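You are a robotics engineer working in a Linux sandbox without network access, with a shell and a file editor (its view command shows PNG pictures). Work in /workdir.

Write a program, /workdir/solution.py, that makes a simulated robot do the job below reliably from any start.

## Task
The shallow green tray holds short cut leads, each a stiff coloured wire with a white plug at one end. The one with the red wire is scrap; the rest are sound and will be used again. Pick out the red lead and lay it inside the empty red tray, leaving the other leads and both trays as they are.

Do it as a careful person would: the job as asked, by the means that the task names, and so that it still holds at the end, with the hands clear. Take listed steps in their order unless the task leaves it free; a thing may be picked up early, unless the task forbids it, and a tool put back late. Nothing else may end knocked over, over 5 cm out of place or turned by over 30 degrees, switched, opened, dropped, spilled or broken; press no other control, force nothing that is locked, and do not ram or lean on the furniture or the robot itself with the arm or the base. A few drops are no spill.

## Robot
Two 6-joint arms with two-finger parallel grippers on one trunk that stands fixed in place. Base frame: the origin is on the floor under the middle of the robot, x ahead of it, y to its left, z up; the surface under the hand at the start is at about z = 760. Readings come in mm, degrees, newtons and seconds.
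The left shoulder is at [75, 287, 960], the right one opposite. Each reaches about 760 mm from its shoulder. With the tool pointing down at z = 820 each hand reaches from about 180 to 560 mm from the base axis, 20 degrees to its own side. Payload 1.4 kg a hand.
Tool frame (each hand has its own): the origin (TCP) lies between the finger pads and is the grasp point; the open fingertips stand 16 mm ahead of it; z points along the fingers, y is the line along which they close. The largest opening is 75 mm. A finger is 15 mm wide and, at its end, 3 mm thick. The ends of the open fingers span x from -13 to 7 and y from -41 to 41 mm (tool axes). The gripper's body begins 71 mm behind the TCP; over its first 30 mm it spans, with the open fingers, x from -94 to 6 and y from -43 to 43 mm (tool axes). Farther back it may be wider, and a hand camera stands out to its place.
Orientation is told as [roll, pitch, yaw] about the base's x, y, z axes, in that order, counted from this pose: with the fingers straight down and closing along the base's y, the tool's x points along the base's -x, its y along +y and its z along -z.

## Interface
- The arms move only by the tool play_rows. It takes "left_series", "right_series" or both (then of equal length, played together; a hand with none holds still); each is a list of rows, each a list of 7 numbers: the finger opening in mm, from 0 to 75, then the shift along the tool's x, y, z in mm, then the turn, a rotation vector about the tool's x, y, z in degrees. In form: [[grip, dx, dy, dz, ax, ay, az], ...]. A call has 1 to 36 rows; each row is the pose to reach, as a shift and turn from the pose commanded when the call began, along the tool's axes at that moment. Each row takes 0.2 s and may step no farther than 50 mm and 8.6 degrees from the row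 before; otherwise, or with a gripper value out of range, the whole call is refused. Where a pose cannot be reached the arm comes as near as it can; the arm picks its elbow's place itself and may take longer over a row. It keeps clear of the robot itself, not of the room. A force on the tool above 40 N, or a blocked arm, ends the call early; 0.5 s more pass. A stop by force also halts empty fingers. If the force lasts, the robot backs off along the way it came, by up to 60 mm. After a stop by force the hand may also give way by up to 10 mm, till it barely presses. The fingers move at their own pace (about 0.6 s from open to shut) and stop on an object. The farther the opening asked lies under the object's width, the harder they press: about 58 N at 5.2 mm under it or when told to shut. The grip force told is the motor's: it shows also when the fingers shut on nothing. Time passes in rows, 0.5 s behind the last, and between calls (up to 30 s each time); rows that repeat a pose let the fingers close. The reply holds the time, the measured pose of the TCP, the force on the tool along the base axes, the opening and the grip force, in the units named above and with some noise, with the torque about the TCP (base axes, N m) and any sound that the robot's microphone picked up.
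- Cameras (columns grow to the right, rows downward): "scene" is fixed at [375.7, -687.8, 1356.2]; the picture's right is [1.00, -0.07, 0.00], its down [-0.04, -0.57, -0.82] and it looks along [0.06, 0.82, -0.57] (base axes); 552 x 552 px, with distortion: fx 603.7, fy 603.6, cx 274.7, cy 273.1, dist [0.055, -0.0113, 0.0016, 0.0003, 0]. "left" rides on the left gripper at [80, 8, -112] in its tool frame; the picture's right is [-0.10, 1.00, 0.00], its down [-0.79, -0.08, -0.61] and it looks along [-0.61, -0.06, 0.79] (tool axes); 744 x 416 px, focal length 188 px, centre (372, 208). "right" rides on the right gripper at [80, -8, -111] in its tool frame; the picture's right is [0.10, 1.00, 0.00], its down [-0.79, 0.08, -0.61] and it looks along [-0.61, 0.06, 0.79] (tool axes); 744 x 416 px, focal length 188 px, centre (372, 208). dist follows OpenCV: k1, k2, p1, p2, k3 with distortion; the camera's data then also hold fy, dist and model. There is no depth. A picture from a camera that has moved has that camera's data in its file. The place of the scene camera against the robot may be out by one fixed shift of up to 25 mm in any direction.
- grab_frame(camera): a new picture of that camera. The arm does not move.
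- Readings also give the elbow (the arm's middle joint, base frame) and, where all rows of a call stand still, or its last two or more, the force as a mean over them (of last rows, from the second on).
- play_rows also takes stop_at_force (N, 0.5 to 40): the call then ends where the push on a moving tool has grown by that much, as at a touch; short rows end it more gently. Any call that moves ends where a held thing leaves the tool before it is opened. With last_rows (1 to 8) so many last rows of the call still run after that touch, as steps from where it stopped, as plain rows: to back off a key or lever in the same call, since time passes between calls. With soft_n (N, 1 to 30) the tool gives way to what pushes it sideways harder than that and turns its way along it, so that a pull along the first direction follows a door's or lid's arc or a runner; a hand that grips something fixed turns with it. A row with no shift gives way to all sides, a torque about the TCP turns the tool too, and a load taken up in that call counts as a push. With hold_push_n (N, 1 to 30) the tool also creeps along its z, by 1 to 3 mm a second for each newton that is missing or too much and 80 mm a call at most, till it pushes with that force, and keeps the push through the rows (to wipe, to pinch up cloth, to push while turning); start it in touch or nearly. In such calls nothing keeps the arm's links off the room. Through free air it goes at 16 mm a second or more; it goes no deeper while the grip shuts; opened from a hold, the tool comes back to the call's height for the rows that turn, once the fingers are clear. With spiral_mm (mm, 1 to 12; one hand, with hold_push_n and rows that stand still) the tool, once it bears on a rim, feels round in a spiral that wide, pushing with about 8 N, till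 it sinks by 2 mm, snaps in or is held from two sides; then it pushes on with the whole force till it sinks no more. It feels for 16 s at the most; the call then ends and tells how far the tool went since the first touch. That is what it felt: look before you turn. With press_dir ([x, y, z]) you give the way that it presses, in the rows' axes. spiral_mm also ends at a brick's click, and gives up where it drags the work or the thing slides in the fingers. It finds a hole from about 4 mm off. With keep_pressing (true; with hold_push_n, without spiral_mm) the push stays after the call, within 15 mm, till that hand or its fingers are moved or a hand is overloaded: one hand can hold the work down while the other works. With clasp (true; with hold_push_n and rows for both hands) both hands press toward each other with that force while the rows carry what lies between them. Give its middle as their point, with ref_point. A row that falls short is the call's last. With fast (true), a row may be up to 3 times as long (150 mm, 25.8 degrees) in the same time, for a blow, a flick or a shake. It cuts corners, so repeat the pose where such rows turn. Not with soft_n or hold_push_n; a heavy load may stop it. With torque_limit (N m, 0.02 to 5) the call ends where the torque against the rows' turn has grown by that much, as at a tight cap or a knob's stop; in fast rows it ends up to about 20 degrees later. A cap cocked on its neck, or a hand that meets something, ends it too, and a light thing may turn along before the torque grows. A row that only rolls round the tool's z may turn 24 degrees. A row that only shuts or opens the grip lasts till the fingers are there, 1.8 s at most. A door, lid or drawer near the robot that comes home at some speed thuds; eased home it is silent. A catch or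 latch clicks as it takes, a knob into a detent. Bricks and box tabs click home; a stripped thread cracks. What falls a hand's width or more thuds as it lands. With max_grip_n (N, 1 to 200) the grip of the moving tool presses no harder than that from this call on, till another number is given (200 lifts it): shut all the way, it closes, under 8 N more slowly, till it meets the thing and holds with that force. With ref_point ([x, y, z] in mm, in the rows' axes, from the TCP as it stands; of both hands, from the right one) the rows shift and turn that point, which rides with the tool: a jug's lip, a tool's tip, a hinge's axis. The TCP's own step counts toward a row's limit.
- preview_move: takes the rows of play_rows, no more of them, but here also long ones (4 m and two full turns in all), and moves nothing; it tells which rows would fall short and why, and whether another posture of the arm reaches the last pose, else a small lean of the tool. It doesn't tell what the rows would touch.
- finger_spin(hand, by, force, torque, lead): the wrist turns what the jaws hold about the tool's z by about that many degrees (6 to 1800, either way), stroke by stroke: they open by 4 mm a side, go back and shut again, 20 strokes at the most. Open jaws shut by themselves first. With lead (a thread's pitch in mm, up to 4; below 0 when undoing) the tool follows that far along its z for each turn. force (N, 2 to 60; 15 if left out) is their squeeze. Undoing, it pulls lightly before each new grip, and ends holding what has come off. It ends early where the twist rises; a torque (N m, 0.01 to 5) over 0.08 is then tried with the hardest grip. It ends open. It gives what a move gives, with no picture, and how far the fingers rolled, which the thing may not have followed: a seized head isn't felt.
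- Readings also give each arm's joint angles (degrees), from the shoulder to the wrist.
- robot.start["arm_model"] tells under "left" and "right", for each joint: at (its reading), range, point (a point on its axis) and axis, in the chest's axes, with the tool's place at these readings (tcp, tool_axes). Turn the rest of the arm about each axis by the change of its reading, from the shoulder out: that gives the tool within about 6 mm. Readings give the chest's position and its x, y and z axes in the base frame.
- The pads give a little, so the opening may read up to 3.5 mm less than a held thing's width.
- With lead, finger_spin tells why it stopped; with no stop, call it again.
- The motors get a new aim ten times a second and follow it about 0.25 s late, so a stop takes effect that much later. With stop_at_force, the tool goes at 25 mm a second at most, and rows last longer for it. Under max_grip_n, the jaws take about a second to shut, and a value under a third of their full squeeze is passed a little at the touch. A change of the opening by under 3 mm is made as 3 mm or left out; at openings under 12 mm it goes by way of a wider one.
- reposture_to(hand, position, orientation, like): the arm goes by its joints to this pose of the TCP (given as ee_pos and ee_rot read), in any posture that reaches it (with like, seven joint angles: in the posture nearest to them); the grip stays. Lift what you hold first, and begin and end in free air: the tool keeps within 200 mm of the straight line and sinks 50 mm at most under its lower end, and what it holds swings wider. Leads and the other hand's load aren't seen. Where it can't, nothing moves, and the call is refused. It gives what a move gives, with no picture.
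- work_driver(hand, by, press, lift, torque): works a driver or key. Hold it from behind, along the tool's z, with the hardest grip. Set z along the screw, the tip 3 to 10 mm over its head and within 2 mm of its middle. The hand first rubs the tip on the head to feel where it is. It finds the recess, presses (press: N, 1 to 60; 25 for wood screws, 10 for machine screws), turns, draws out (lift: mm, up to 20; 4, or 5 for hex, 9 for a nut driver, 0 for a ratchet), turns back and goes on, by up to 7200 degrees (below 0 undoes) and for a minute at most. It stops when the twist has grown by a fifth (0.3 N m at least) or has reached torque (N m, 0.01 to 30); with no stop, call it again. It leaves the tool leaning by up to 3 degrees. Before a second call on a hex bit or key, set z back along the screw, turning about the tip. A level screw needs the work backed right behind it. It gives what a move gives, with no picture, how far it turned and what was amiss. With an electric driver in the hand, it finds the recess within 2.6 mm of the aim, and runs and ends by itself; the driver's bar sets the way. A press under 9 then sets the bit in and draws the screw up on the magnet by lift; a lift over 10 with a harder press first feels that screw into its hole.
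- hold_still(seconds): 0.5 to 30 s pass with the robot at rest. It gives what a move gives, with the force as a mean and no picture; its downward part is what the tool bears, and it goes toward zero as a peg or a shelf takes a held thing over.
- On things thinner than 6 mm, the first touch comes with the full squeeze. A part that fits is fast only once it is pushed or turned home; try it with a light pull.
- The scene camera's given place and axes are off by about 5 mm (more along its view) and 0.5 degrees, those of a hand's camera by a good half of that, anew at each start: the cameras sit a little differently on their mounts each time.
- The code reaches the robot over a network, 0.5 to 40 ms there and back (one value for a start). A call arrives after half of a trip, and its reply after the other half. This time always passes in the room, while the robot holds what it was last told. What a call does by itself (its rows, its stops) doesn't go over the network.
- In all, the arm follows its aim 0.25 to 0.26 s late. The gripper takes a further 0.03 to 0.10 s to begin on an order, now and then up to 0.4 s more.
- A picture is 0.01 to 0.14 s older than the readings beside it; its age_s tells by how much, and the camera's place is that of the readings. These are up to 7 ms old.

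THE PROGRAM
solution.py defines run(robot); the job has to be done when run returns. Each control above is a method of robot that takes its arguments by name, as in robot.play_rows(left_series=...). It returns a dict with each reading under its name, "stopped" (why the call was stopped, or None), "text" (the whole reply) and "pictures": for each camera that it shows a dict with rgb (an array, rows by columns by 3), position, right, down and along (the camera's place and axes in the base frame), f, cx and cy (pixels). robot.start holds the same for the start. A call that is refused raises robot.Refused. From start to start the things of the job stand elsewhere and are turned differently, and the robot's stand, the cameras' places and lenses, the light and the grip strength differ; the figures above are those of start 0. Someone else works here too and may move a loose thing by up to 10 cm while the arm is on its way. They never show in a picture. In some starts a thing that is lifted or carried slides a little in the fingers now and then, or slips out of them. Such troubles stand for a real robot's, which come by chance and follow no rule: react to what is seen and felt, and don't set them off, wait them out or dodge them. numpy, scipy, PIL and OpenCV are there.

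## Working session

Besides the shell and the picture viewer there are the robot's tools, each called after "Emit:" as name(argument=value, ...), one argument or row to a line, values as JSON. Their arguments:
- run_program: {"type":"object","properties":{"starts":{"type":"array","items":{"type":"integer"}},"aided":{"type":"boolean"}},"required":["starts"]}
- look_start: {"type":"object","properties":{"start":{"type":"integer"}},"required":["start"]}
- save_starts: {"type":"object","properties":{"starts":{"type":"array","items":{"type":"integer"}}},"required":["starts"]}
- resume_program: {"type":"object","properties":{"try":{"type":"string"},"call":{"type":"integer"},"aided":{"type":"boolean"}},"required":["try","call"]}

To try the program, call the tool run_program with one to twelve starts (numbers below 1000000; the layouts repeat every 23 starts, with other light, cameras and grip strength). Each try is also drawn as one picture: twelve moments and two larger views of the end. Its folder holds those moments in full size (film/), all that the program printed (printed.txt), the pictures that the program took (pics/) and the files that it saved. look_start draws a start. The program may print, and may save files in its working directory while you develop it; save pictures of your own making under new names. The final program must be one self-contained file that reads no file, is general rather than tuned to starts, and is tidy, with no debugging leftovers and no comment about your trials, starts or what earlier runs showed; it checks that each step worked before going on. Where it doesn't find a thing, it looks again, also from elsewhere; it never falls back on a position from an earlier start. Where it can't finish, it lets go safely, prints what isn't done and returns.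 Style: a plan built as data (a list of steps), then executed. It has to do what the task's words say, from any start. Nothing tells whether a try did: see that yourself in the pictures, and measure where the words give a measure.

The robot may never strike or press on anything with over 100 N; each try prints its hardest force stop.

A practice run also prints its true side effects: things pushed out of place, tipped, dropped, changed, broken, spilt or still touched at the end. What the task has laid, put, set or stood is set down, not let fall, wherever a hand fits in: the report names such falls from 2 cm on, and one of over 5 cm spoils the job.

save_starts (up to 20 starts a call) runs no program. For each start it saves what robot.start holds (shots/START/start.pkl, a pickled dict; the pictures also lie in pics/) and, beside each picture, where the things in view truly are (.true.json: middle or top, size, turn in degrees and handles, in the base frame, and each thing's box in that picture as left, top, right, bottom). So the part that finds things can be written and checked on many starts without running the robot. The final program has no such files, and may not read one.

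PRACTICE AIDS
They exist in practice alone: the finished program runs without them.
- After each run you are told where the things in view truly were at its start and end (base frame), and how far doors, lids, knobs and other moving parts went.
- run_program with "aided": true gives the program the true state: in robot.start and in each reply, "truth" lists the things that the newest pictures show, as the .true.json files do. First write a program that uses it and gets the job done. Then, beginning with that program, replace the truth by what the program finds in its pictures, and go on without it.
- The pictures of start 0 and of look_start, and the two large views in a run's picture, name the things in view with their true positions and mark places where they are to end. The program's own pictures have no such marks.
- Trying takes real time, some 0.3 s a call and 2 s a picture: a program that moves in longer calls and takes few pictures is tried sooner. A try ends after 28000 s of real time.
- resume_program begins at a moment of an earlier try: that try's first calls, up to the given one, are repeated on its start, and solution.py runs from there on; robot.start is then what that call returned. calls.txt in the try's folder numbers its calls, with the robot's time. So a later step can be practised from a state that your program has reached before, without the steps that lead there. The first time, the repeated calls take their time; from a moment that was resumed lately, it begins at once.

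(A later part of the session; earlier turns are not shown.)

Emit:
run_program(
  starts=[219,220,221,222,223,224,225,226,227,228,229],
)

```text
start 219: the program ran to its end; ended at 50 s after 29 calls; force stops 0; side effects: none; picture: runs/021_start219/film.png
truly, at the start (base frame, mm): stiff lead middle [450.0, 89.0, 772.0], turned 0.0 degrees; red reject tray top [670.0, 89.0, 764.0], turned 90.0 degrees; gearbox casting middle [456.0, 363.0, 809.0], turned 87.0 degrees; stiff lead middle [455.0, 176.0, 772.0], turned 0.0 degrees; stiff lead middle [445.0, 153.0, 772.0], turned 0.0 degrees; crimped lead middle [450.0, 129.0, 772.0], turned 0.0 degrees; stiff lead middle [450.0, 2.0, 772.0], turned 0.0 degrees; stiff lead middle [458.0, 25.0, 772.0], turned 0.0 degrees; crimped lead middle [450.0, 49.0, 772.0], turned 0.0 degrees; gearbox casting middle [457.0, 448.0, 809.0], turned 93.0 degrees; gearbox casting middle [546.0, 360.0, 809.0], turned 84.0 degrees; crimped lead tray middle [450.0, 89.0, 770.0], turned 0.0 degrees; gearbox casting middle [544.0, 447.0, 809.0], turned 85.0 degrees; tray middle [500.0, 489.0, 782.0], turned 90.0 degrees; gearbox casting middle [455.0, 532.0, 809.0], turned 86.0 degrees; gearbox casting middle [546.0, 531.0, 809.0], turned 90.0 degrees
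truly, at the end (base frame, mm): stiff lead middle [685.0, 96.0, 772.0], turned -33.0 degrees; red reject tray top [670.0, 89.0, 764.0], turned 90.0 degrees; gearbox casting middle [456.0, 363.0, 809.0], turned 87.0 degrees; gearbox casting middle [457.0, 448.0, 809.0], turned 93.0 degrees; stiff lead middle [455.0, 176.0, 772.0], turned 0.0 degrees; stiff lead middle [445.0, 153.0, 772.0], turned 0.0 degrees; gearbox casting middle [455.0, 532.0, 809.0], turned 86.0 degrees; gearbox casting middle [546.0, 360.0, 809.0], turned 84.0 degrees; crimped lead middle [450.0, 129.0, 772.0], turned 0.0 degrees; gearbox casting middle [544.0, 447.0, 809.0], turned 85.0 degrees; tray middle [500.0, 489.0, 782.0], turned 90.0 degrees; gearbox casting middle [457.0, 617.0, 809.0], turned 85.0 degrees; crimped lead tray middle [450.0, 89.0, 770.0], turned 0.0 degrees; gearbox casting middle [546.0, 531.0, 809.0], turned 90.0 degrees; crimped lead middle [450.0, 49.0, 772.0], turned 0.0 degrees; stiff lead middle [458.0, 25.0, 772.0], turned 0.0 degrees
Done: the red lead lies in the red tray.

start 220: the program ran to its end; ended at 53 s after 30 calls; force stops 0; side effects: none; picture: runs/021_start220/film.png
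truly, at the start (base frame, mm): stiff lead middle [400.0, 53.0, 772.0], turned 0.0 degrees; red reject tray top [636.0, 40.0, 764.0], turned -91.0 degrees; stiff lead middle [395.0, 117.0, 772.0], turned 0.0 degrees; stiff lead middle [405.0, 140.0, 772.0], turned 0.0 degrees; stiff lead middle [400.0, -34.0, 772.0], turned 0.0 degrees; crimped lead middle [400.0, 93.0, 772.0], turned 0.0 degrees; stiff lead middle [408.0, -11.0, 772.0], turned 0.0 degrees; crimped lead middle [400.0, 13.0, 772.0], turned 0.0 degrees; crimped lead tray middle [400.0, 53.0, 770.0], turned 0.0 degrees; gearbox casting middle [406.0, 327.0, 809.0], turned 87.0 degrees; gearbox casting middle [496.0, 324.0, 809.0], turned 84.0 degrees; gearbox casting middle [407.0, 412.0, 809.0], turned 93.0 degrees; gearbox casting middle [494.0, 411.0, 809.0], turned 85.0 degrees; red reject tray middle [636.0, 40.0, 782.0], turned -91.0 degrees; tray middle [450.0, 453.0, 782.0], turned 90.0 degrees; gearbox casting middle [405.0, 496.0, 809.0], turned 86.0 degrees
truly, at the end (base frame, mm): stiff lead middle [649.0, 50.0, 772.0], turned -43.0 degrees; red reject tray top [636.0, 40.0, 764.0], turned -91.0 degrees; gearbox casting middle [406.0, 327.0, 809.0], turned 87.0 degrees; gearbox casting middle [407.0, 412.0, 809.0], turned 93.0 degrees; gearbox casting middle [405.0, 496.0, 809.0], turned 86.0 degrees; gearbox casting middle [496.0, 324.0, 809.0], turned 84.0 degrees; gearbox casting middle [494.0, 411.0, 809.0], turned 85.0 degrees; tray middle [450.0, 453.0, 782.0], turned 90.0 degrees; stiff lead middle [405.0, 140.0, 772.0], turned 0.0 degrees; stiff lead middle [395.0, 117.0, 772.0], turned 0.0 degrees; gearbox casting middle [496.0, 495.0, 809.0], turned 90.0 degrees; crimped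 lead middle [400.0, 93.0, 772.0], turned 0.0 degrees; stiff lead middle [400.0, -34.0, 772.0], turned 0.0 degrees; crimped lead tray middle [400.0, 53.0, 770.0], turned 0.0 degrees; stiff lead middle [408.0, -11.0, 772.0], turned 0.0 degrees; crimped lead middle [400.0, 13.0, 772.0], turned 0.0 degrees
Done: the red lead lies in the red tray.

start 221: the program ran to its end; ended at 51 s after 29 calls; force stops 0; side effects: none; picture: runs/021_start221/film.png
truly, at the start (base frame, mm): stiff lead middle [480.0, 0.0, 772.0], turned 0.0 degrees; red reject tray top [700.0, 0.0, 764.0], turned 90.0 degrees; stiff lead middle [480.0, -87.0, 772.0], turned 0.0 degrees; stiff lead middle [488.0, -64.0, 772.0], turned 0.0 degrees; crimped lead middle [480.0, -40.0, 772.0], turned 0.0 degrees; crimped lead tray middle [480.0, 0.0, 770.0], turned 0.0 degrees; crimped lead middle [480.0, 40.0, 772.0], turned 0.0 degrees; stiff lead middle [475.0, 64.0, 772.0], turned 0.0 degrees; stiff lead middle [485.0, 87.0, 772.0], turned 0.0 degrees; gearbox casting middle [486.0, 274.0, 809.0], turned 87.0 degrees; gearbox casting middle [487.0, 359.0, 809.0], turned 93.0 degrees; gearbox casting middle [576.0, 271.0, 809.0], turned 84.0 degrees; red reject tray middle [700.0, 0.0, 782.0], turned 90.0 degrees
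truly, at the end (base frame, mm): stiff lead middle [713.0, -33.0, 772.0], turned 11.0 degrees; red reject tray top [700.0, 0.0, 764.0], turned 90.0 degrees; gearbox casting middle [487.0, 359.0, 809.0], turned 93.0 degrees; gearbox casting middle [486.0, 274.0, 809.0], turned 87.0 degrees; gearbox casting middle [485.0, 443.0, 809.0], turned 86.0 degrees; gearbox casting middle [487.0, 528.0, 809.0], turned 85.0 degrees; tray middle [530.0, 400.0, 782.0], turned 90.0 degrees; gearbox casting middle [574.0, 358.0, 809.0], turned 85.0 degrees; gearbox casting middle [576.0, 271.0, 809.0], turned 84.0 degrees; gearbox casting middle [576.0, 442.0, 809.0], turned 90.0 degrees; stiff lead middle [485.0, 87.0, 772.0], turned 0.0 degrees; stiff lead middle [480.0, -87.0, 772.0], turned 0.0 degrees; stiff lead middle [475.0, 64.0, 772.0], turned 0.0 degrees; stiff lead middle [488.0, -64.0, 772.0], turned 0.0 degrees; gearbox casting middle [575.0, 527.0, 809.0], turned 95.0 degrees; crimped lead middle [480.0, 40.0, 772.0], turned 0.0 degrees
Done: the red lead lies in the red tray.

start 222: the program ran to its end; ended at 49 s after 28 calls; force stops 0; side effects: none; picture: runs/021_start222/film.png
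truly, at the start (base frame, mm): stiff lead middle [450.0, 120.0, 772.0], turned 0.0 degrees; red reject tray top [706.0, 128.0, 764.0], turned -176.0 degrees; stiff lead middle [450.0, 33.0, 772.0], turned 0.0 degrees; stiff lead middle [458.0, 56.0, 772.0], turned 0.0 degrees; crimped lead middle [450.0, 80.0, 772.0], turned 0.0 degrees; stiff lead middle [455.0, 207.0, 772.0], turned 0.0 degrees; stiff lead middle [445.0, 184.0, 772.0], turned 0.0 degrees; crimped lead middle [450.0, 160.0, 772.0], turned 0.0 degrees; crimped lead tray middle [450.0, 120.0, 770.0], turned 0.0 degrees; gearbox casting middle [456.0, 394.0, 809.0], turned 87.0 degrees; gearbox casting middle [457.0, 479.0, 809.0], turned 93.0 degrees; gearbox casting middle [546.0, 391.0, 809.0], turned 84.0 degrees; gearbox casting middle [544.0, 478.0, 809.0], turned 85.0 degrees; gearbox casting middle [455.0, 563.0, 809.0], turned 86.0 degrees; tray middle [500.0, 520.0, 782.0], turned 90.0 degrees
truly, at the end (base frame, mm): stiff lead middle [712.0, 147.0, 772.0], turned 0.0 degrees; red reject tray top [706.0, 128.0, 764.0], turned -176.0 degrees; gearbox casting middle [456.0, 394.0, 809.0], turned 87.0 degrees; stiff lead middle [455.0, 207.0, 772.0], turned 0.0 degrees; gearbox casting middle [457.0, 479.0, 809.0], turned 93.0 degrees; stiff lead middle [445.0, 184.0, 772.0], turned 0.0 degrees; crimped lead middle [450.0, 160.0, 772.0], turned 0.0 degrees; gearbox casting middle [546.0, 391.0, 809.0], turned 84.0 degrees; gearbox casting middle [455.0, 563.0, 809.0], turned 86.0 degrees; gearbox casting middle [544.0, 478.0, 809.0], turned 85.0 degrees; crimped lead tray middle [450.0, 120.0, 770.0], turned 0.0 degrees; tray middle [500.0, 520.0, 782.0], turned 90.0 degrees; crimped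 lead middle [450.0, 80.0, 772.0], turned 0.0 degrees; stiff lead middle [458.0, 56.0, 772.0], turned 0.0 degrees; gearbox casting middle [546.0, 562.0, 809.0], turned 90.0 degrees; stiff lead middle [450.0, 33.0, 772.0], turned 0.0 degrees
Done: the red lead lies in the red tray.

start 223: the program ran to its end; ended at 53 s after 36 calls; force stops 0; side effects: none; picture: runs/021_start223/film.png
truly, at the start (base frame, mm): stiff lead middle [349.0, -50.0, 772.0], turned 0.0 degrees; red reject tray top [613.0, -74.0, 764.0], turned -57.0 degrees; gearbox casting middle [355.0, 224.0, 809.0], turned 87.0 degrees; stiff lead middle [349.0, -137.0, 772.0], turned 0.0 degrees; stiff lead middle [354.0, 37.0, 772.0], turned 0.0 degrees; stiff lead middle [357.0, -114.0, 772.0], turned 0.0 degrees; stiff lead middle [344.0, 14.0, 772.0], turned 0.0 degrees; crimped lead middle [349.0, -90.0, 772.0], turned 0.0 degrees; crimped lead middle [349.0, -10.0, 772.0], turned 0.0 degrees; gearbox casting middle [445.0, 221.0, 809.0], turned 84.0 degrees; crimped lead tray middle [349.0, -50.0, 770.0], turned 0.0 degrees; gearbox casting middle [356.0, 309.0, 809.0], turned 93.0 degrees; gearbox casting middle [443.0, 308.0, 809.0], turned 85.0 degrees; tray middle [399.0, 350.0, 782.0], turned 90.0 degrees; gearbox casting middle [354.0, 393.0, 809.0], turned 86.0 degrees; gearbox casting middle [445.0, 392.0, 809.0], turned 90.0 degrees
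truly, at the end (base frame, mm): stiff lead middle [631.0, -70.0, 772.0], turned -36.0 degrees; red reject tray top [613.0, -74.0, 764.0], turned -57.0 degrees; gearbox casting middle [356.0, 309.0, 809.0], turned 93.0 degrees; gearbox casting middle [354.0, 393.0, 809.0], turned 86.0 degrees; gearbox casting middle [355.0, 224.0, 809.0], turned 87.0 degrees; gearbox casting middle [356.0, 478.0, 809.0], turned 85.0 degrees; tray middle [399.0, 350.0, 782.0], turned 90.0 degrees; gearbox casting middle [443.0, 308.0, 809.0], turned 85.0 degrees; gearbox casting middle [445.0, 392.0, 809.0], turned 90.0 degrees; gearbox casting middle [445.0, 221.0, 809.0], turned 84.0 degrees; gearbox casting middle [444.0, 477.0, 809.0], turned 95.0 degrees; stiff lead middle [349.0, -137.0, 772.0], turned 0.0 degrees; stiff lead middle [357.0, -114.0, 772.0], turned 0.0 degrees; crimped lead middle [349.0, -90.0, 772.0], turned 0.0 degrees; stiff lead middle [354.0, 37.0, 772.0], turned 0.0 degrees; crimped lead tray middle [349.0, -50.0, 770.0], turned 0.0 degrees
Done: the red lead lies in the red tray.

start 224: the program ran to its end; ended at 51 s after 29 calls; force stops 0; side effects: none; picture: runs/021_start224/film.png
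truly, at the start (base frame, mm): stiff lead middle [450.0, 196.0, 772.0], turned 0.0 degrees; red reject tray top [711.0, 212.0, 764.0], turned -77.0 degrees; stiff lead middle [445.0, 260.0, 772.0], turned 0.0 degrees; crimped lead middle [450.0, 236.0, 772.0], turned 0.0 degrees; stiff lead middle [455.0, 283.0, 772.0], turned 0.0 degrees; stiff lead middle [450.0, 109.0, 772.0], turned 0.0 degrees; crimped lead middle [450.0, 156.0, 772.0], turned 0.0 degrees; stiff lead middle [458.0, 132.0, 772.0], turned 0.0 degrees; crimped lead tray middle [450.0, 196.0, 770.0], turned 0.0 degrees; gearbox casting middle [456.0, 470.0, 809.0], turned 87.0 degrees; gearbox casting middle [546.0, 467.0, 809.0], turned 84.0 degrees; gearbox casting middle [457.0, 555.0, 809.0], turned 93.0 degrees; gearbox casting middle [544.0, 554.0, 809.0], turned 85.0 degrees
truly, at the end (base frame, mm): stiff lead middle [742.0, 231.0, 772.0], turned -42.0 degrees; red reject tray top [711.0, 212.0, 764.0], turned -77.0 degrees; stiff lead middle [455.0, 283.0, 772.0], turned 0.0 degrees; stiff lead middle [445.0, 260.0, 772.0], turned 0.0 degrees; crimped lead middle [450.0, 236.0, 772.0], turned 0.0 degrees; gearbox casting middle [456.0, 470.0, 809.0], turned 87.0 degrees; crimped lead middle [450.0, 156.0, 772.0], turned 0.0 degrees; crimped lead tray middle [450.0, 196.0, 770.0], turned 0.0 degrees; stiff lead middle [458.0, 132.0, 772.0], turned 0.0 degrees; gearbox casting middle [457.0, 555.0, 809.0], turned 93.0 degrees; stiff lead middle [450.0, 109.0, 772.0], turned 0.0 degrees; gearbox casting middle [546.0, 467.0, 809.0], turned 84.0 degrees; gearbox casting middle [544.0, 554.0, 809.0], turned 85.0 degrees; gearbox casting middle [455.0, 639.0, 809.0], turned 86.0 degrees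; tray middle [500.0, 596.0, 782.0], turned 90.0 degrees
Done: the red lead lies in the red tray.

start 225: the program ran to its end; ended at 49 s after 28 calls; force stops 0; side effects: none; picture: runs/021_start225/film.png
truly, at the start (base frame, mm): stiff lead middle [450.0, -102.0, 772.0], turned 0.0 degrees; red reject tray top [670.0, -102.0, 764.0], turned 90.0 degrees; stiff lead middle [450.0, -189.0, 772.0], turned 0.0 degrees; stiff lead middle [458.0, -166.0, 772.0], turned 0.0 degrees; crimped lead middle [450.0, -142.0, 772.0], turned 0.0 degrees; crimped lead tray middle [450.0, -102.0, 770.0], turned 0.0 degrees; crimped lead middle [450.0, -62.0, 772.0], turned 0.0 degrees; stiff lead middle [445.0, -38.0, 772.0], turned 0.0 degrees; stiff lead middle [455.0, -15.0, 772.0], turned 0.0 degrees; gearbox casting middle [456.0, 172.0, 809.0], turned 87.0 degrees; gearbox casting middle [457.0, 257.0, 809.0], turned 93.0 degrees; gearbox casting middle [546.0, 169.0, 809.0], turned 84.0 degrees; gearbox casting middle [455.0, 341.0, 809.0], turned 86.0 degrees; gearbox casting middle [544.0, 256.0, 809.0], turned 85.0 degrees; tray middle [500.0, 298.0, 782.0], turned 90.0 degrees; red reject tray middle [670.0, -102.0, 782.0], turned 90.0 degrees
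truly, at the end (base frame, mm): stiff lead middle [680.0, -128.0, 772.0], turned 32.0 degrees; red reject tray top [670.0, -102.0, 764.0], turned 90.0 degrees; gearbox casting middle [455.0, 341.0, 809.0], turned 86.0 degrees; gearbox casting middle [457.0, 257.0, 809.0], turned 93.0 degrees; gearbox casting middle [457.0, 426.0, 809.0], turned 85.0 degrees; stiff lead middle [450.0, -189.0, 772.0], turned 0.0 degrees; gearbox casting middle [456.0, 172.0, 809.0], turned 87.0 degrees; tray middle [500.0, 298.0, 782.0], turned 90.0 degrees; stiff lead middle [458.0, -166.0, 772.0], turned 0.0 degrees; crimped lead middle [450.0, -142.0, 772.0], turned 0.0 degrees; gearbox casting middle [546.0, 340.0, 809.0], turned 90.0 degrees; gearbox casting middle [544.0, 256.0, 809.0], turned 85.0 degrees; gearbox casting middle [545.0, 425.0, 809.0], turned 95.0 degrees; gearbox casting middle [546.0, 169.0, 809.0], turned 84.0 degrees; crimped lead tray middle [450.0, -102.0, 770.0], turned 0.0 degrees; crimped lead middle [450.0, -62.0, 772.0], turned 0.0 degrees
Done: the red lead lies in the red tray.

start 226: the program ran to its end; ended at 51 s after 30 calls; force stops 0; side effects: none; picture: runs/021_start226/film.png
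truly, at the start (base frame, mm): stiff lead middle [450.0, -23.0, 772.0], turned 0.0 degrees; red reject tray top [683.0, -54.0, 764.0], turned 0.0 degrees; stiff lead middle [450.0, -110.0, 772.0], turned 0.0 degrees; stiff lead middle [458.0, -87.0, 772.0], turned 0.0 degrees; stiff lead middle [455.0, 64.0, 772.0], turned 0.0 degrees; stiff lead middle [445.0, 41.0, 772.0], turned 0.0 degrees; crimped lead middle [450.0, -63.0, 772.0], turned 0.0 degrees; gearbox casting middle [456.0, 251.0, 809.0], turned 87.0 degrees; crimped lead middle [450.0, 17.0, 772.0], turned 0.0 degrees; crimped lead tray middle [450.0, -23.0, 770.0], turned 0.0 degrees; gearbox casting middle [457.0, 336.0, 809.0], turned 93.0 degrees; gearbox casting middle [546.0, 248.0, 809.0], turned 84.0 degrees; gearbox casting middle [544.0, 335.0, 809.0], turned 85.0 degrees; gearbox casting middle [455.0, 420.0, 809.0], turned 86.0 degrees; tray middle [500.0, 377.0, 782.0], turned 90.0 degrees; gearbox casting middle [546.0, 419.0, 809.0], turned 90.0 degrees
truly, at the end (base frame, mm): stiff lead middle [696.0, -77.0, 772.0], turned 1.0 degrees; red reject tray top [683.0, -54.0, 764.0], turned 0.0 degrees; gearbox casting middle [457.0, 336.0, 809.0], turned 93.0 degrees; gearbox casting middle [455.0, 420.0, 809.0], turned 86.0 degrees; gearbox casting middle [456.0, 251.0, 809.0], turned 87.0 degrees; gearbox casting middle [457.0, 505.0, 809.0], turned 85.0 degrees; tray middle [500.0, 377.0, 782.0], turned 90.0 degrees; gearbox casting middle [544.0, 335.0, 809.0], turned 85.0 degrees; gearbox casting middle [546.0, 419.0, 809.0], turned 90.0 degrees; gearbox casting middle [546.0, 248.0, 809.0], turned 84.0 degrees; stiff lead middle [450.0, -110.0, 772.0], turned 0.0 degrees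; gearbox casting middle [545.0, 504.0, 809.0], turned 95.0 degrees; stiff lead middle [458.0, -87.0, 772.0], turned 0.0 degrees; crimped lead middle [450.0, -63.0, 772.0], turned 0.0 degrees; stiff lead middle [455.0, 64.0, 772.0], turned 0.0 degrees; stiff lead middle [445.0, 41.0, 772.0], turned 0.0 degrees
Done: the red lead lies in the red tray.

start 227: the program ran to its end; ended at 52 s after 31 calls; force stops 0; side effects: none; picture: runs/021_start227/film.png
truly, at the start (base frame, mm): stiff lead middle [400.0, -16.0, 772.0], turned 0.0 degrees; red reject tray top [648.0, -59.0, 764.0], turned -97.0 degrees; stiff lead middle [400.0, -103.0, 772.0], turned 0.0 degrees; stiff lead middle [395.0, 48.0, 772.0], turned 0.0 degrees; stiff lead middle [405.0, 71.0, 772.0], turned 0.0 degrees; crimped lead middle [400.0, 24.0, 772.0], turned 0.0 degrees; stiff lead middle [408.0, -80.0, 772.0], turned 0.0 degrees; crimped lead middle [400.0, -56.0, 772.0], turned 0.0 degrees; crimped lead tray middle [400.0, -16.0, 770.0], turned 0.0 degrees; gearbox casting middle [406.0, 258.0, 809.0], turned 87.0 degrees; gearbox casting middle [496.0, 255.0, 809.0], turned 84.0 degrees; gearbox casting middle [407.0, 343.0, 809.0], turned 93.0 degrees; gearbox casting middle [494.0, 342.0, 809.0], turned 85.0 degrees; tray middle [450.0, 384.0, 782.0], turned 90.0 degrees; red reject tray middle [648.0, -59.0, 782.0], turned -97.0 degrees; gearbox casting middle [405.0, 427.0, 809.0], turned 86.0 degrees
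truly, at the end (base frame, mm): stiff lead middle [663.0, -73.0, 772.0], turned 38.0 degrees; red reject tray top [648.0, -59.0, 764.0], turned -97.0 degrees; gearbox casting middle [407.0, 343.0, 809.0], turned 93.0 degrees; gearbox casting middle [405.0, 427.0, 809.0], turned 86.0 degrees; gearbox casting middle [406.0, 258.0, 809.0], turned 87.0 degrees; tray middle [450.0, 384.0, 782.0], turned 90.0 degrees; gearbox casting middle [407.0, 512.0, 809.0], turned 85.0 degrees; gearbox casting middle [494.0, 342.0, 809.0], turned 85.0 degrees; gearbox casting middle [496.0, 426.0, 809.0], turned 90.0 degrees; gearbox casting middle [496.0, 255.0, 809.0], turned 84.0 degrees; gearbox casting middle [495.0, 511.0, 809.0], turned 95.0 degrees; stiff lead middle [400.0, -103.0, 772.0], turned 0.0 degrees; stiff lead middle [408.0, -80.0, 772.0], turned 0.0 degrees; stiff lead middle [405.0, 71.0, 772.0], turned 0.0 degrees; crimped lead middle [400.0, -56.0, 772.0], turned 0.0 degrees; stiff lead middle [395.0, 48.0, 772.0], turned 0.0 degrees
Done: the red lead lies in the red tray.

start 228: the program ran to its end; ended at 58 s after 34 calls; force stops 0; side effects: none; picture: runs/021_start228/film.png
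truly, at the start (base frame, mm): stiff lead middle [400.0, -31.0, 772.0], turned 0.0 degrees; red reject tray top [667.0, -25.0, 764.0], turned 95.0 degrees; stiff lead middle [400.0, -118.0, 772.0], turned 0.0 degrees; stiff lead middle [408.0, -95.0, 772.0], turned 0.0 degrees; stiff lead middle [405.0, 56.0, 772.0], turned 0.0 degrees; stiff lead middle [395.0, 33.0, 772.0], turned 0.0 degrees; crimped lead middle [400.0, -71.0, 772.0], turned 0.0 degrees; crimped lead middle [400.0, 9.0, 772.0], turned 0.0 degrees; gearbox casting middle [406.0, 243.0, 809.0], turned 87.0 degrees; crimped lead tray middle [400.0, -31.0, 770.0], turned 0.0 degrees; gearbox casting middle [496.0, 240.0, 809.0], turned 84.0 degrees; gearbox casting middle [407.0, 328.0, 809.0], turned 93.0 degrees; gearbox casting middle [494.0, 327.0, 809.0], turned 85.0 degrees; tray middle [450.0, 369.0, 782.0], turned 90.0 degrees; gearbox casting middle [405.0, 412.0, 809.0], turned 86.0 degrees; gearbox casting middle [496.0, 411.0, 809.0], turned 90.0 degrees
truly, at the end (base frame, mm): stiff lead middle [672.0, 11.0, 772.0], turned -9.0 degrees; red reject tray top [667.0, -25.0, 764.0], turned 95.0 degrees; gearbox casting middle [407.0, 328.0, 809.0], turned 93.0 degrees; gearbox casting middle [405.0, 412.0, 809.0], turned 86.0 degrees; gearbox casting middle [406.0, 243.0, 809.0], turned 87.0 degrees; gearbox casting middle [407.0, 497.0, 809.0], turned 85.0 degrees; tray middle [450.0, 369.0, 782.0], turned 90.0 degrees; gearbox casting middle [494.0, 327.0, 809.0], turned 85.0 degrees; gearbox casting middle [496.0, 411.0, 809.0], turned 90.0 degrees; gearbox casting middle [496.0, 240.0, 809.0], turned 84.0 degrees; stiff lead middle [400.0, -118.0, 772.0], turned 0.0 degrees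; gearbox casting middle [495.0, 496.0, 809.0], turned 95.0 degrees; stiff lead middle [408.0, -95.0, 772.0], turned 0.0 degrees; crimped lead middle [400.0, -71.0, 772.0], turned 0.0 degrees; stiff lead middle [405.0, 56.0, 772.0], turned 0.0 degrees; stiff lead middle [395.0, 33.0, 772.0], turned 0.0 degrees
Done: the red lead lies in the red tray.

start 229: the program ran to its end; ended at 49 s after 28 calls; force stops 0; side effects: none; picture: runs/021_start229/film.png
truly, at the start (base frame, mm): stiff lead middle [400.0, -4.0, 772.0], turned 0.0 degrees; red reject tray top [654.0, -43.0, 764.0], turned -74.0 degrees; stiff lead middle [400.0, -91.0, 772.0], turned 0.0 degrees; stiff lead middle [408.0, -68.0, 772.0], turned 0.0 degrees; crimped lead middle [400.0, -44.0, 772.0], turned 0.0 degrees; stiff lead middle [405.0, 83.0, 772.0], turned 0.0 degrees; stiff lead middle [395.0, 60.0, 772.0], turned 0.0 degrees; crimped lead middle [400.0, 36.0, 772.0], turned 0.0 degrees; gearbox casting middle [406.0, 270.0, 809.0], turned 87.0 degrees; crimped lead tray middle [400.0, -4.0, 770.0], turned 0.0 degrees; gearbox casting middle [496.0, 267.0, 809.0], turned 84.0 degrees; gearbox casting middle [407.0, 355.0, 809.0], turned 93.0 degrees; gearbox casting middle [494.0, 354.0, 809.0], turned 85.0 degrees; tray middle [450.0, 396.0, 782.0], turned 90.0 degrees; gearbox casting middle [405.0, 439.0, 809.0], turned 86.0 degrees; gearbox casting middle [496.0, 438.0, 809.0], turned 90.0 degrees
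truly, at the end (base frame, mm): stiff lead middle [684.0, -105.0, 772.0], turned 16.0 degrees; red reject tray top [654.0, -43.0, 764.0], turned -74.0 degrees; gearbox casting middle [407.0, 355.0, 809.0], turned 93.0 degrees; gearbox casting middle [406.0, 270.0, 809.0], turned 87.0 degrees; gearbox casting middle [405.0, 439.0, 809.0], turned 86.0 degrees; tray middle [450.0, 396.0, 782.0], turned 90.0 degrees; gearbox casting middle [494.0, 354.0, 809.0], turned 85.0 degrees; gearbox casting middle [407.0, 524.0, 809.0], turned 85.0 degrees; gearbox casting middle [496.0, 267.0, 809.0], turned 84.0 degrees; gearbox casting middle [496.0, 438.0, 809.0], turned 90.0 degrees; gearbox casting middle [495.0, 523.0, 809.0], turned 95.0 degrees; stiff lead middle [400.0, -91.0, 772.0], turned 0.0 degrees; stiff lead middle [405.0, 83.0, 772.0], turned 0.0 degrees; stiff lead middle [408.0, -68.0, 772.0], turned 0.0 degrees; stiff lead middle [395.0, 60.0, 772.0], turned 0.0 degrees; crimped lead middle [400.0, -44.0, 772.0], turned 0.0 degrees
Done: the red lead lies in the red tray.
```

```bash
cd /workdir && ls runs/020_start207 runs/020_start207/film; md5sum solution.py
```

```text
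runs/020_start207:
calls.txt
film
film.png
pics
printed.txt
solution.py

runs/020_start207/film:
00_0s.png
01_0s.png
02_5s.png
03_11s.png
04_16s.png
05_22s.png
06_28s.png
07_34s.png
08_39s.png
09_46s.png
10_52s.png
11_52s.png
4995f8c637dde8f27e34078b001068ce  solution.py
```

```bash
cd /workdir && md5sum solution.py && wc -l solution.py && python -c "import ast;ast.parse(open('solution.py').read());print('ok')" && ls runs | tail -12 && ls runs/021_start229 && grep -n -i -E "open\(|pickle|np\.load|imread|imwrite|truth|DEV" solution.py
```

```text
4995f8c637dde8f27e34078b001068ce  solution.py
952 solution.py
ok
020_start218
021_start219
021_start220
021_start221
021_start222
021_start223
021_start224
021_start225
021_start226
021_start227
021_start228
021_start229
calls.txt
film
film.png
pics
printed.txt
solution.py
```

```bash
cd /workdir && sed -n 1,330p solution.py
```

```text
"""Pick the red lead out of the green tray and lay it in the red tray.

The motor readings miss the hand's true pose by millimetres and degrees, so every
hand picture is levelled against a tray's rim, the camera is located against the
fingers that it sees, and all fine moves are made from what that camera measures.
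Lengths are in mm, angles in degrees, forces in N.
"""
import copy
import functools
import itertools
from collections import Counter, namedtuple

import cv2
import numpy as np
from scipy.spatial.transform import Rotation

# ---------------------------------------------------------------- the things

TABLE = 760.0
BENCH = ((140, 1000), (-520, 520))      # x and y range in which things are looked for
TRAY_FLOOR, TRAY_RIM, TRAY_LIP, TRAY_INSET = 4.0, 12.0, 10.0, 8.5


class TrayKind:
    def __init__(self, name, channel, size, load=0):
        self.name, self.channel = name, channel
        self.half, self.height = np.array(size[:2]) / 2, size[2]
        self.load = load                    # height of what stands in it


GREEN = TrayKind("green tray", 1, (200, 220, 20))
RED = TrayKind("red tray", 0, (240, 200, 45))
BLUE = TrayKind("blue tray", 2, (210, 380, 45), load=95)

# A lead's frame sits in the middle of its plug, with x along the wire and z up.
PLUG = np.array([15.0, 9.0, 8.0])       # half sizes
WIRE_RADIUS, WIRE_Z = 3.0, -5.0
BALANCE, WIRE_END, LEAD_END = 35.0, 112.0, 125.0        # x of the balance point, the insulation's end and the tip
PLUG_CORNERS = np.array([*itertools.product(*zip(PLUG, -PLUG))])
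LEAD_CORNERS = np.vstack([PLUG_CORNERS, (LEAD_END, 0, -PLUG[2])])

# ---------------------------------------------------------------- the robot

AHEAD, LEFT, UP = np.eye(3)
FINGERS_DOWN = np.diag([-1.0, 1.0, -1.0])
# Tool frame; y counts outward from a finger's inner face.
FINGERTIP = np.array([7.0, 0.0, 16.0])
FINGER_OUTLINE = np.array([(-41.7, 0, -35), (-3.6, 0, 16), (7, 1.4, 16), (7, 5, -6), (7, 16.4, -38)])
FINGER_ROOT = np.array([(7, 30, -71), (-60, 30, -71)])
CAMERA, CAMERA_RADIUS = np.array([80.0, 0.0, -112.0]), 20.0
WIDE, NARROW, SHUT = 75.0, 33.0, 0.0    # finger openings
GRIP_FORCE, GUARD_FORCE = 35.0, 25.0
TILTS = (0, 5, 10, 15, 20, 24, 28, 32, 36, 39, 42)      # leaning the fingers forward lengthens the reach
PITCHES, ROLLS, YAWS = (0, 4, 8, 12, 16, 22, 30, 40), (0, -10, 10, -20, 20, -30, 30), range(-48, 49, 8)
LOOK_TILT, LOOK_HEIGHT = 18.0, TABLE + 160
PARK = np.array([270.0, 340.0, 1020.0])
CARRY_HEIGHT = TABLE + RED.height + 27                  # of the lead's lowest point
CLEAR_HEIGHT = CARRY_HEIGHT + 40                        # of the tool, before it moves sideways
HOVER = np.array([-12.0, 0.0, 55.0])                    # from where the plug comes down to its place
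ATTEMPTS = 10

# Ways to take a lead, best first: where the fingertips go in its frame, and its width there.
Grip = namedtuple("Grip", "tip width opening tilt facing", defaults=[None, None])
GRIPS = [grip for aside in (0, 5, -5) for grip in (
    *(Grip((along, aside, -4), 2 * PLUG[1], NARROW) for along in (6, -3)),
    *(Grip((along, aside, -10), 2 * WIRE_RADIUS, 21.0) for along in (35, 65, 98)))]


class Trouble(Exception):
    """A step did not work."""


# ---------------------------------------------------------------- geometry

def turn(x=0.0, y=0.0, z=0.0):
    """The rotation with this rotation vector."""
    return cv2.Rodrigues(np.radians([x, y, z], dtype=float))[0]


class Pose:
    """A place and an orientation; `a @ b` chains poses, `a(points)` maps points."""

    def __init__(self, at, axes=np.eye(3)):
        self.at, self.axes = np.array(at, float), np.array(axes, float)

    def __call__(self, points):
        return np.asarray(points) @ self.axes.T + self.at

    def __matmul__(self, other):
        return Pose(self(other.at), self.axes @ other.axes)

    def inverse(self):
        return Pose(-self.at @ self.axes, self.axes.T)

    def shifted(self, shift):
        return Pose(self.at + shift, self.axes)

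    @property
    def yaw(self):
        return np.degrees(np.arctan2(self.axes[1, 0], self.axes[0, 0]))

    def level(self):
        return Pose(self.at, turn(z=self.yaw))


# A lead that points at the robot is carried in a frame at its tip, in which it spans the same stretch of x.
FORWARD, BACKWARD = Pose((0, 0, 0)), Pose((LEAD_END - PLUG[0], 0, 0), turn(z=180))


def leaning(at, tilt, yaw=0.0):
    """A tool pose with the fingers pointing down and `tilt` forward."""
    return Pose(at, turn(z=yaw) @ turn(y=-tilt) @ FINGERS_DOWN)


def levelling(error, pivot):
    """The correction for a (height, roll, pitch) error, turning about `pivot`."""
    axes = turn(error[1], error[2])
    return Pose(pivot - axes @ pivot + error[0] * UP, axes)


def depth_inside(kind, tray, points):
    """How far inside a tray's walls the points lie, seen from above."""
    return (kind.half - TRAY_RIM - np.abs(tray.inverse()(points)[..., :2])).min(-1)


def skyline(trays, points, margin):
    """The height of the tallest floor, wall or load within `margin` of each point, seen from above."""
    top = np.full(points.shape[:-1], TABLE)
    for kind, tray in trays.items():
        depth = depth_inside(kind, tray, points)
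        height = np.maximum(np.where(depth < margin, kind.height, TRAY_FLOOR), kind.load)
        top = np.maximum(top, TABLE + height * (depth > -TRAY_RIM - margin))
    return top


def resting(trays, lead):
    """The lead let down onto the trays' floors and walls from above this pose."""
    along, slopes = np.arange(5 - PLUG[0], LEAD_END - 5, 2), np.arange(-30, 61, 2)
    ground = skyline(trays, lead(np.outer(along, AHEAD)), -2)
    heights = (ground - np.outer(np.sin(np.radians(slopes)), along - BALANCE)).max(1)
    axes = turn(z=lead.yaw) @ turn(y=-slopes[heights.argmin()])
    return Pose((*lead.at[:2], heights.min() + axes[2] @ (-BALANCE, 0, PLUG[2])), axes)


def near_end(lead):
    return min(lead.at, (lead @ BACKWARD).at, key=lambda end: end[0])


def wire_points(along):
    return np.outer(along, AHEAD) + WIRE_Z * UP


def lies_in(kind, tray, lead):
    points = lead(LEAD_CORNERS)
    return depth_inside(kind, tray, points).min() > -4 and points[:, 2].max() < TABLE + kind.height


# ---------------------------------------------------------------- pictures

class View:
    """An undistorted picture and the pose of its camera."""

    def __init__(self, picture):
        self.lens = np.array([[picture["f"], 0, picture["cx"] - 0.5],
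                              [0, picture.get("fy", picture["f"]), picture["cy"] - 0.5], [0, 0, 1]])
        rgb = np.ascontiguousarray(picture["rgb"])
        if picture.get("dist") is not None:
            rgb = cv2.undistort(rgb, self.lens, np.asarray(picture["dist"], float))
        self.rgb = rgb.astype(np.float32)
        self.pose = Pose(picture["position"], np.column_stack([picture[k] for k in ("right", "down", "along")]))

    def moved(self, motion):
        view = copy.copy(self)
        view.pose = motion @ self.pose
        return view

    def project(self, points):
        rays = self.pose.inverse()(points) @ self.lens.T
        return rays[..., :2] / np.maximum(rays[..., 2:], 1e-3)

    def ground(self, z):
        """Where each pixel's ray meets height z, and whether that is on the bench."""
        rows, columns = np.indices(self.rgb.shape[:2])
        rays = np.stack([columns, rows, np.ones_like(rows)], -1) @ np.linalg.inv(self.lens).T @ self.pose.axes.T
        points = self.pose.at + rays * (z - self.pose.at[2]) / np.minimum(rays[..., 2:], -1e-6)
        low, high = np.transpose(BENCH)
        return points, ((points[..., :2] > low) & (points[..., :2] < high)).all(-1)

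    def excess(self, channel):
        """By how much one colour outweighs the other two."""
        return self.rgb[..., channel] - np.delete(self.rgb, channel, -1).max(-1)

    def redness(self, low=0.0, high=0.35):
        """From 0 to 1 as the share of pure red goes from `low` to `high`, whatever the brightness."""
        return np.clip((self.excess(0) / (self.rgb[..., 0] + 20) - low) / (high - low), 0, 1)

    def lead_features(self):
        """Images that are high on a plug and on a red wire, even a wire on red ground."""
        stands_out = np.abs(self.rgb - cv2.medianBlur(self.rgb.astype(np.uint8), 21)).sum(-1)
        return [self.rgb.min(-1) / 30, (self.rgb[..., 0] - self.rgb[..., 1] + stands_out) / 50]


def sample(image, pixels):
    pixels = pixels.astype(np.float32)
    return cv2.remap(image, pixels[..., 0], pixels[..., 1], cv2.INTER_LINEAR, borderMode=cv2.BORDER_REPLICATE)


class Edges:
    """Points on a model's edges. Each edge is (start, end, outward, weight per feature image),
    and the features are expected to fall off in the outward direction."""

    def __init__(self, edges, count):
        start, end, outward, weights = (np.array(column, float) for column in zip(*edges))
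        span = (end - start)[:, None]
        on = start[:, None] + span * ((np.arange(count) + 0.5) / count)[:, None]
        self.points = np.stack([on, on + 0.001 * span, on + 0.05 * outward[:, None]]).reshape(3, -1, 3)
        self.weights = np.repeat(weights, count, 0)

    def fit(self, draw, features, guess, spread, scales):
        """Find the parameters at which draw(parameters, points) lays the edges on the picture's.

        `spread` is how far each parameter may be from `guess`; `scales` are the search widths in
        pixels, coarse to fine. Returns the parameters and the mean edge contrast (0 to 1)."""
        random = np.random.default_rng(0)
        spread, found = np.array(spread, float), np.zeros(len(guess))
        size = features[0].shape[::-1]
        score = 0.0
        for scale in scales:
            values = guess + found * spread
            on, ahead, outward = draw(values, self.points)
            seen = ((on > 2) & (on < np.subtract(size, 3))).all(1)
            if seen.mean() < 0.4:
                return values, 0.0
            normal = (ahead - on)[:, ::-1] * (1, -1)
            normal *= (np.sign(((outward - on) * normal).sum(1)) / (np.hypot(*normal.T) + 1e-12))[:, None]
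            slope = np.column_stack([((draw(values + 0.01 * step, self.points[0]) - on) * normal).sum(1) / 0.01
                                     for step in np.diag(spread)])[seen]
            across = on[seen, None] + normal[seen, None] * (np.arange(-72, 73) * scale / 8)[:, None]
            table = 0
            for feature, weights in zip(features, self.weights[seen].T / self.weights[seen].sum()):
                profile = sample(cv2.GaussianBlur(feature, (0, 0), scale / 2), across)
                fall = profile[:, :-16] - profile[:, 16:]
                table = table + np.maximum(fall / (np.abs(fall) + 1), -0.2) * weights[:, None]
            table[:, [0, -1]] = 0
            shape = np.linalg.cholesky(np.linalg.inv(slope.T @ slope / len(slope) / scale ** 2 + np.eye(len(found))))
            best = np.zeros(len(found))
            for radius in (1.5, 1.0, 0.7, 0.45, 0.3, 0.2, 0.12, 0.07):
                trials = best + radius * random.standard_normal((300, len(found))) @ shape.T
                bins = np.clip(np.rint(trials @ slope.T * 8 / scale) + 64, 0, 128).astype(int)
                scores = table[np.arange(len(slope)), bins].sum(1) - 0.004 * ((found + trials) ** 2).sum(1)
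                best, score = trials[np.argsort(scores)[-8:]].mean(0), scores.max()
            found = found + best
        return guess + found * spread, score


def camera_offset(view, tool, gap):
    """Where the hand camera sits against its stated place (tool axes), from the fingers' outlines."""
    edges = []
    for side in (1, -1):
        corners = (FINGER_OUTLINE + (0, gap / 2, 0)) * (1, side, 1)
        edges += [(corners[i], corners[i + 1], (0, side * way, 0), [1]) for i, way in enumerate((-1, -1, 1, 1))]
    brightest, local = view.rgb.max(-1), view.moved(tool.inverse())
    dark_grey = (2 * view.rgb.min(-1) - 3 * brightest) / 25
    return Edges(edges, 14).fit(lambda offset, points: local.project(points - offset),
                                [dark_grey], np.zeros(3), (3, 3, 3), (5, 3, 2, 1.2, 1.2))


def tray_edges(kind, eye):
    """The edges of a tray that show from `eye` (tray frame); weights are for shading and outline."""
    edges = []
    outline = 1.0 if kind is RED else 0.0   # a green outline is unreliable on a green bench
    for axis, sign in itertools.product((0, 1), (1, -1)):
        out, along = sign * np.eye(3)[axis], np.eye(3)[1 - axis]
        away = eye @ out - kind.half[axis]
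        lip_shows = away > 10
        foot_shows = lip_shows and TRAY_INSET * (eye[2] - kind.height) < 0.8 * away * (kind.height - TRAY_LIP)
        lines = [(0, kind.height, out, (1, outline * (not lip_shows))), (TRAY_RIM, kind.height, -out, (0.5, 0))]
        if lip_shows:
            lines.append((0, kind.height - TRAY_LIP, -UP, (0.7, outline * (not foot_shows))))
        if foot_shows:
            lines.append((TRAY_INSET, 0, -UP, (0.4, outline)))
        for inset, z, outward, weights in lines:
            middle, reach = out * (kind.half[axis] - inset) + z * UP, along * (kind.half[1 - axis] - inset)
            edges.append((middle - reach, middle + reach, outward, weights))
    return Edges(edges, 24)


def tray_patch(view, kind):
    """The pixels of the largest patch in a tray's colour, and where they lie at rim height."""
    points, on_bench = view.ground(TABLE + kind.height)
    if not on_bench.any():
        return on_bench, points
    if kind is RED:
        mask = cv2.morphologyEx(np.uint8(on_bench & (view.redness() > 0.4)), cv2.MORPH_OPEN, np.ones((7, 7)))
    else:
        colour = cv2.GaussianBlur(view.excess(kind.channel), (0, 0), 1)
        mask = np.uint8(on_bench & (colour > max(30, 0.58 * np.percentile(colour[on_bench], 99.5))))
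    joined = cv2.dilate(mask, np.ones((9, 9)))
    labels = cv2.connectedComponents(joined)[1]
    return (labels == np.bincount(labels[mask > 0], minlength=1).argmax()) & (mask > 0), points


def tray_guesses(view, kind):
    """Rough poses (x, y, yaw) that lay the tray over its patch, which may be partly hidden."""
    mask, points = tray_patch(view, kind)
    if mask.sum() < 300:
        return []
    middle, size, angle = cv2.minAreaRect(points[mask][:, :2].astype(np.float32))
    guesses = []
    for quarter, corner in itertools.product((0, 1), ((0, 0), (1, 1), (1, -1), (-1, 1), (-1, -1))):
        spare = np.array(size) / 2 - np.roll(kind.half, quarter)
        guesses.append((*(middle + turn(z=angle)[:2, :2] @ (spare * corner)), angle + 90 * quarter))
    return guesses


Sighting = namedtuple("Sighting", "tray error score")


def find_tray(view, kind, pivot, error, doubt, expected=None):
    """A tray's pose together with the view's (height, roll, pitch) error about `pivot`, or None."""
    features = [(view.rgb[..., kind.channel] + 2 * view.excess(kind.channel).clip(0)) / 60, 4 * view.redness()]

    def place(values):
        return Pose((values[0], values[1], TABLE), turn(z=values[2]))

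    def draw(values, points):
        return view.moved(levelling(values[3:], pivot)).project(place(values)(points))

    def fit(values, scales):
```

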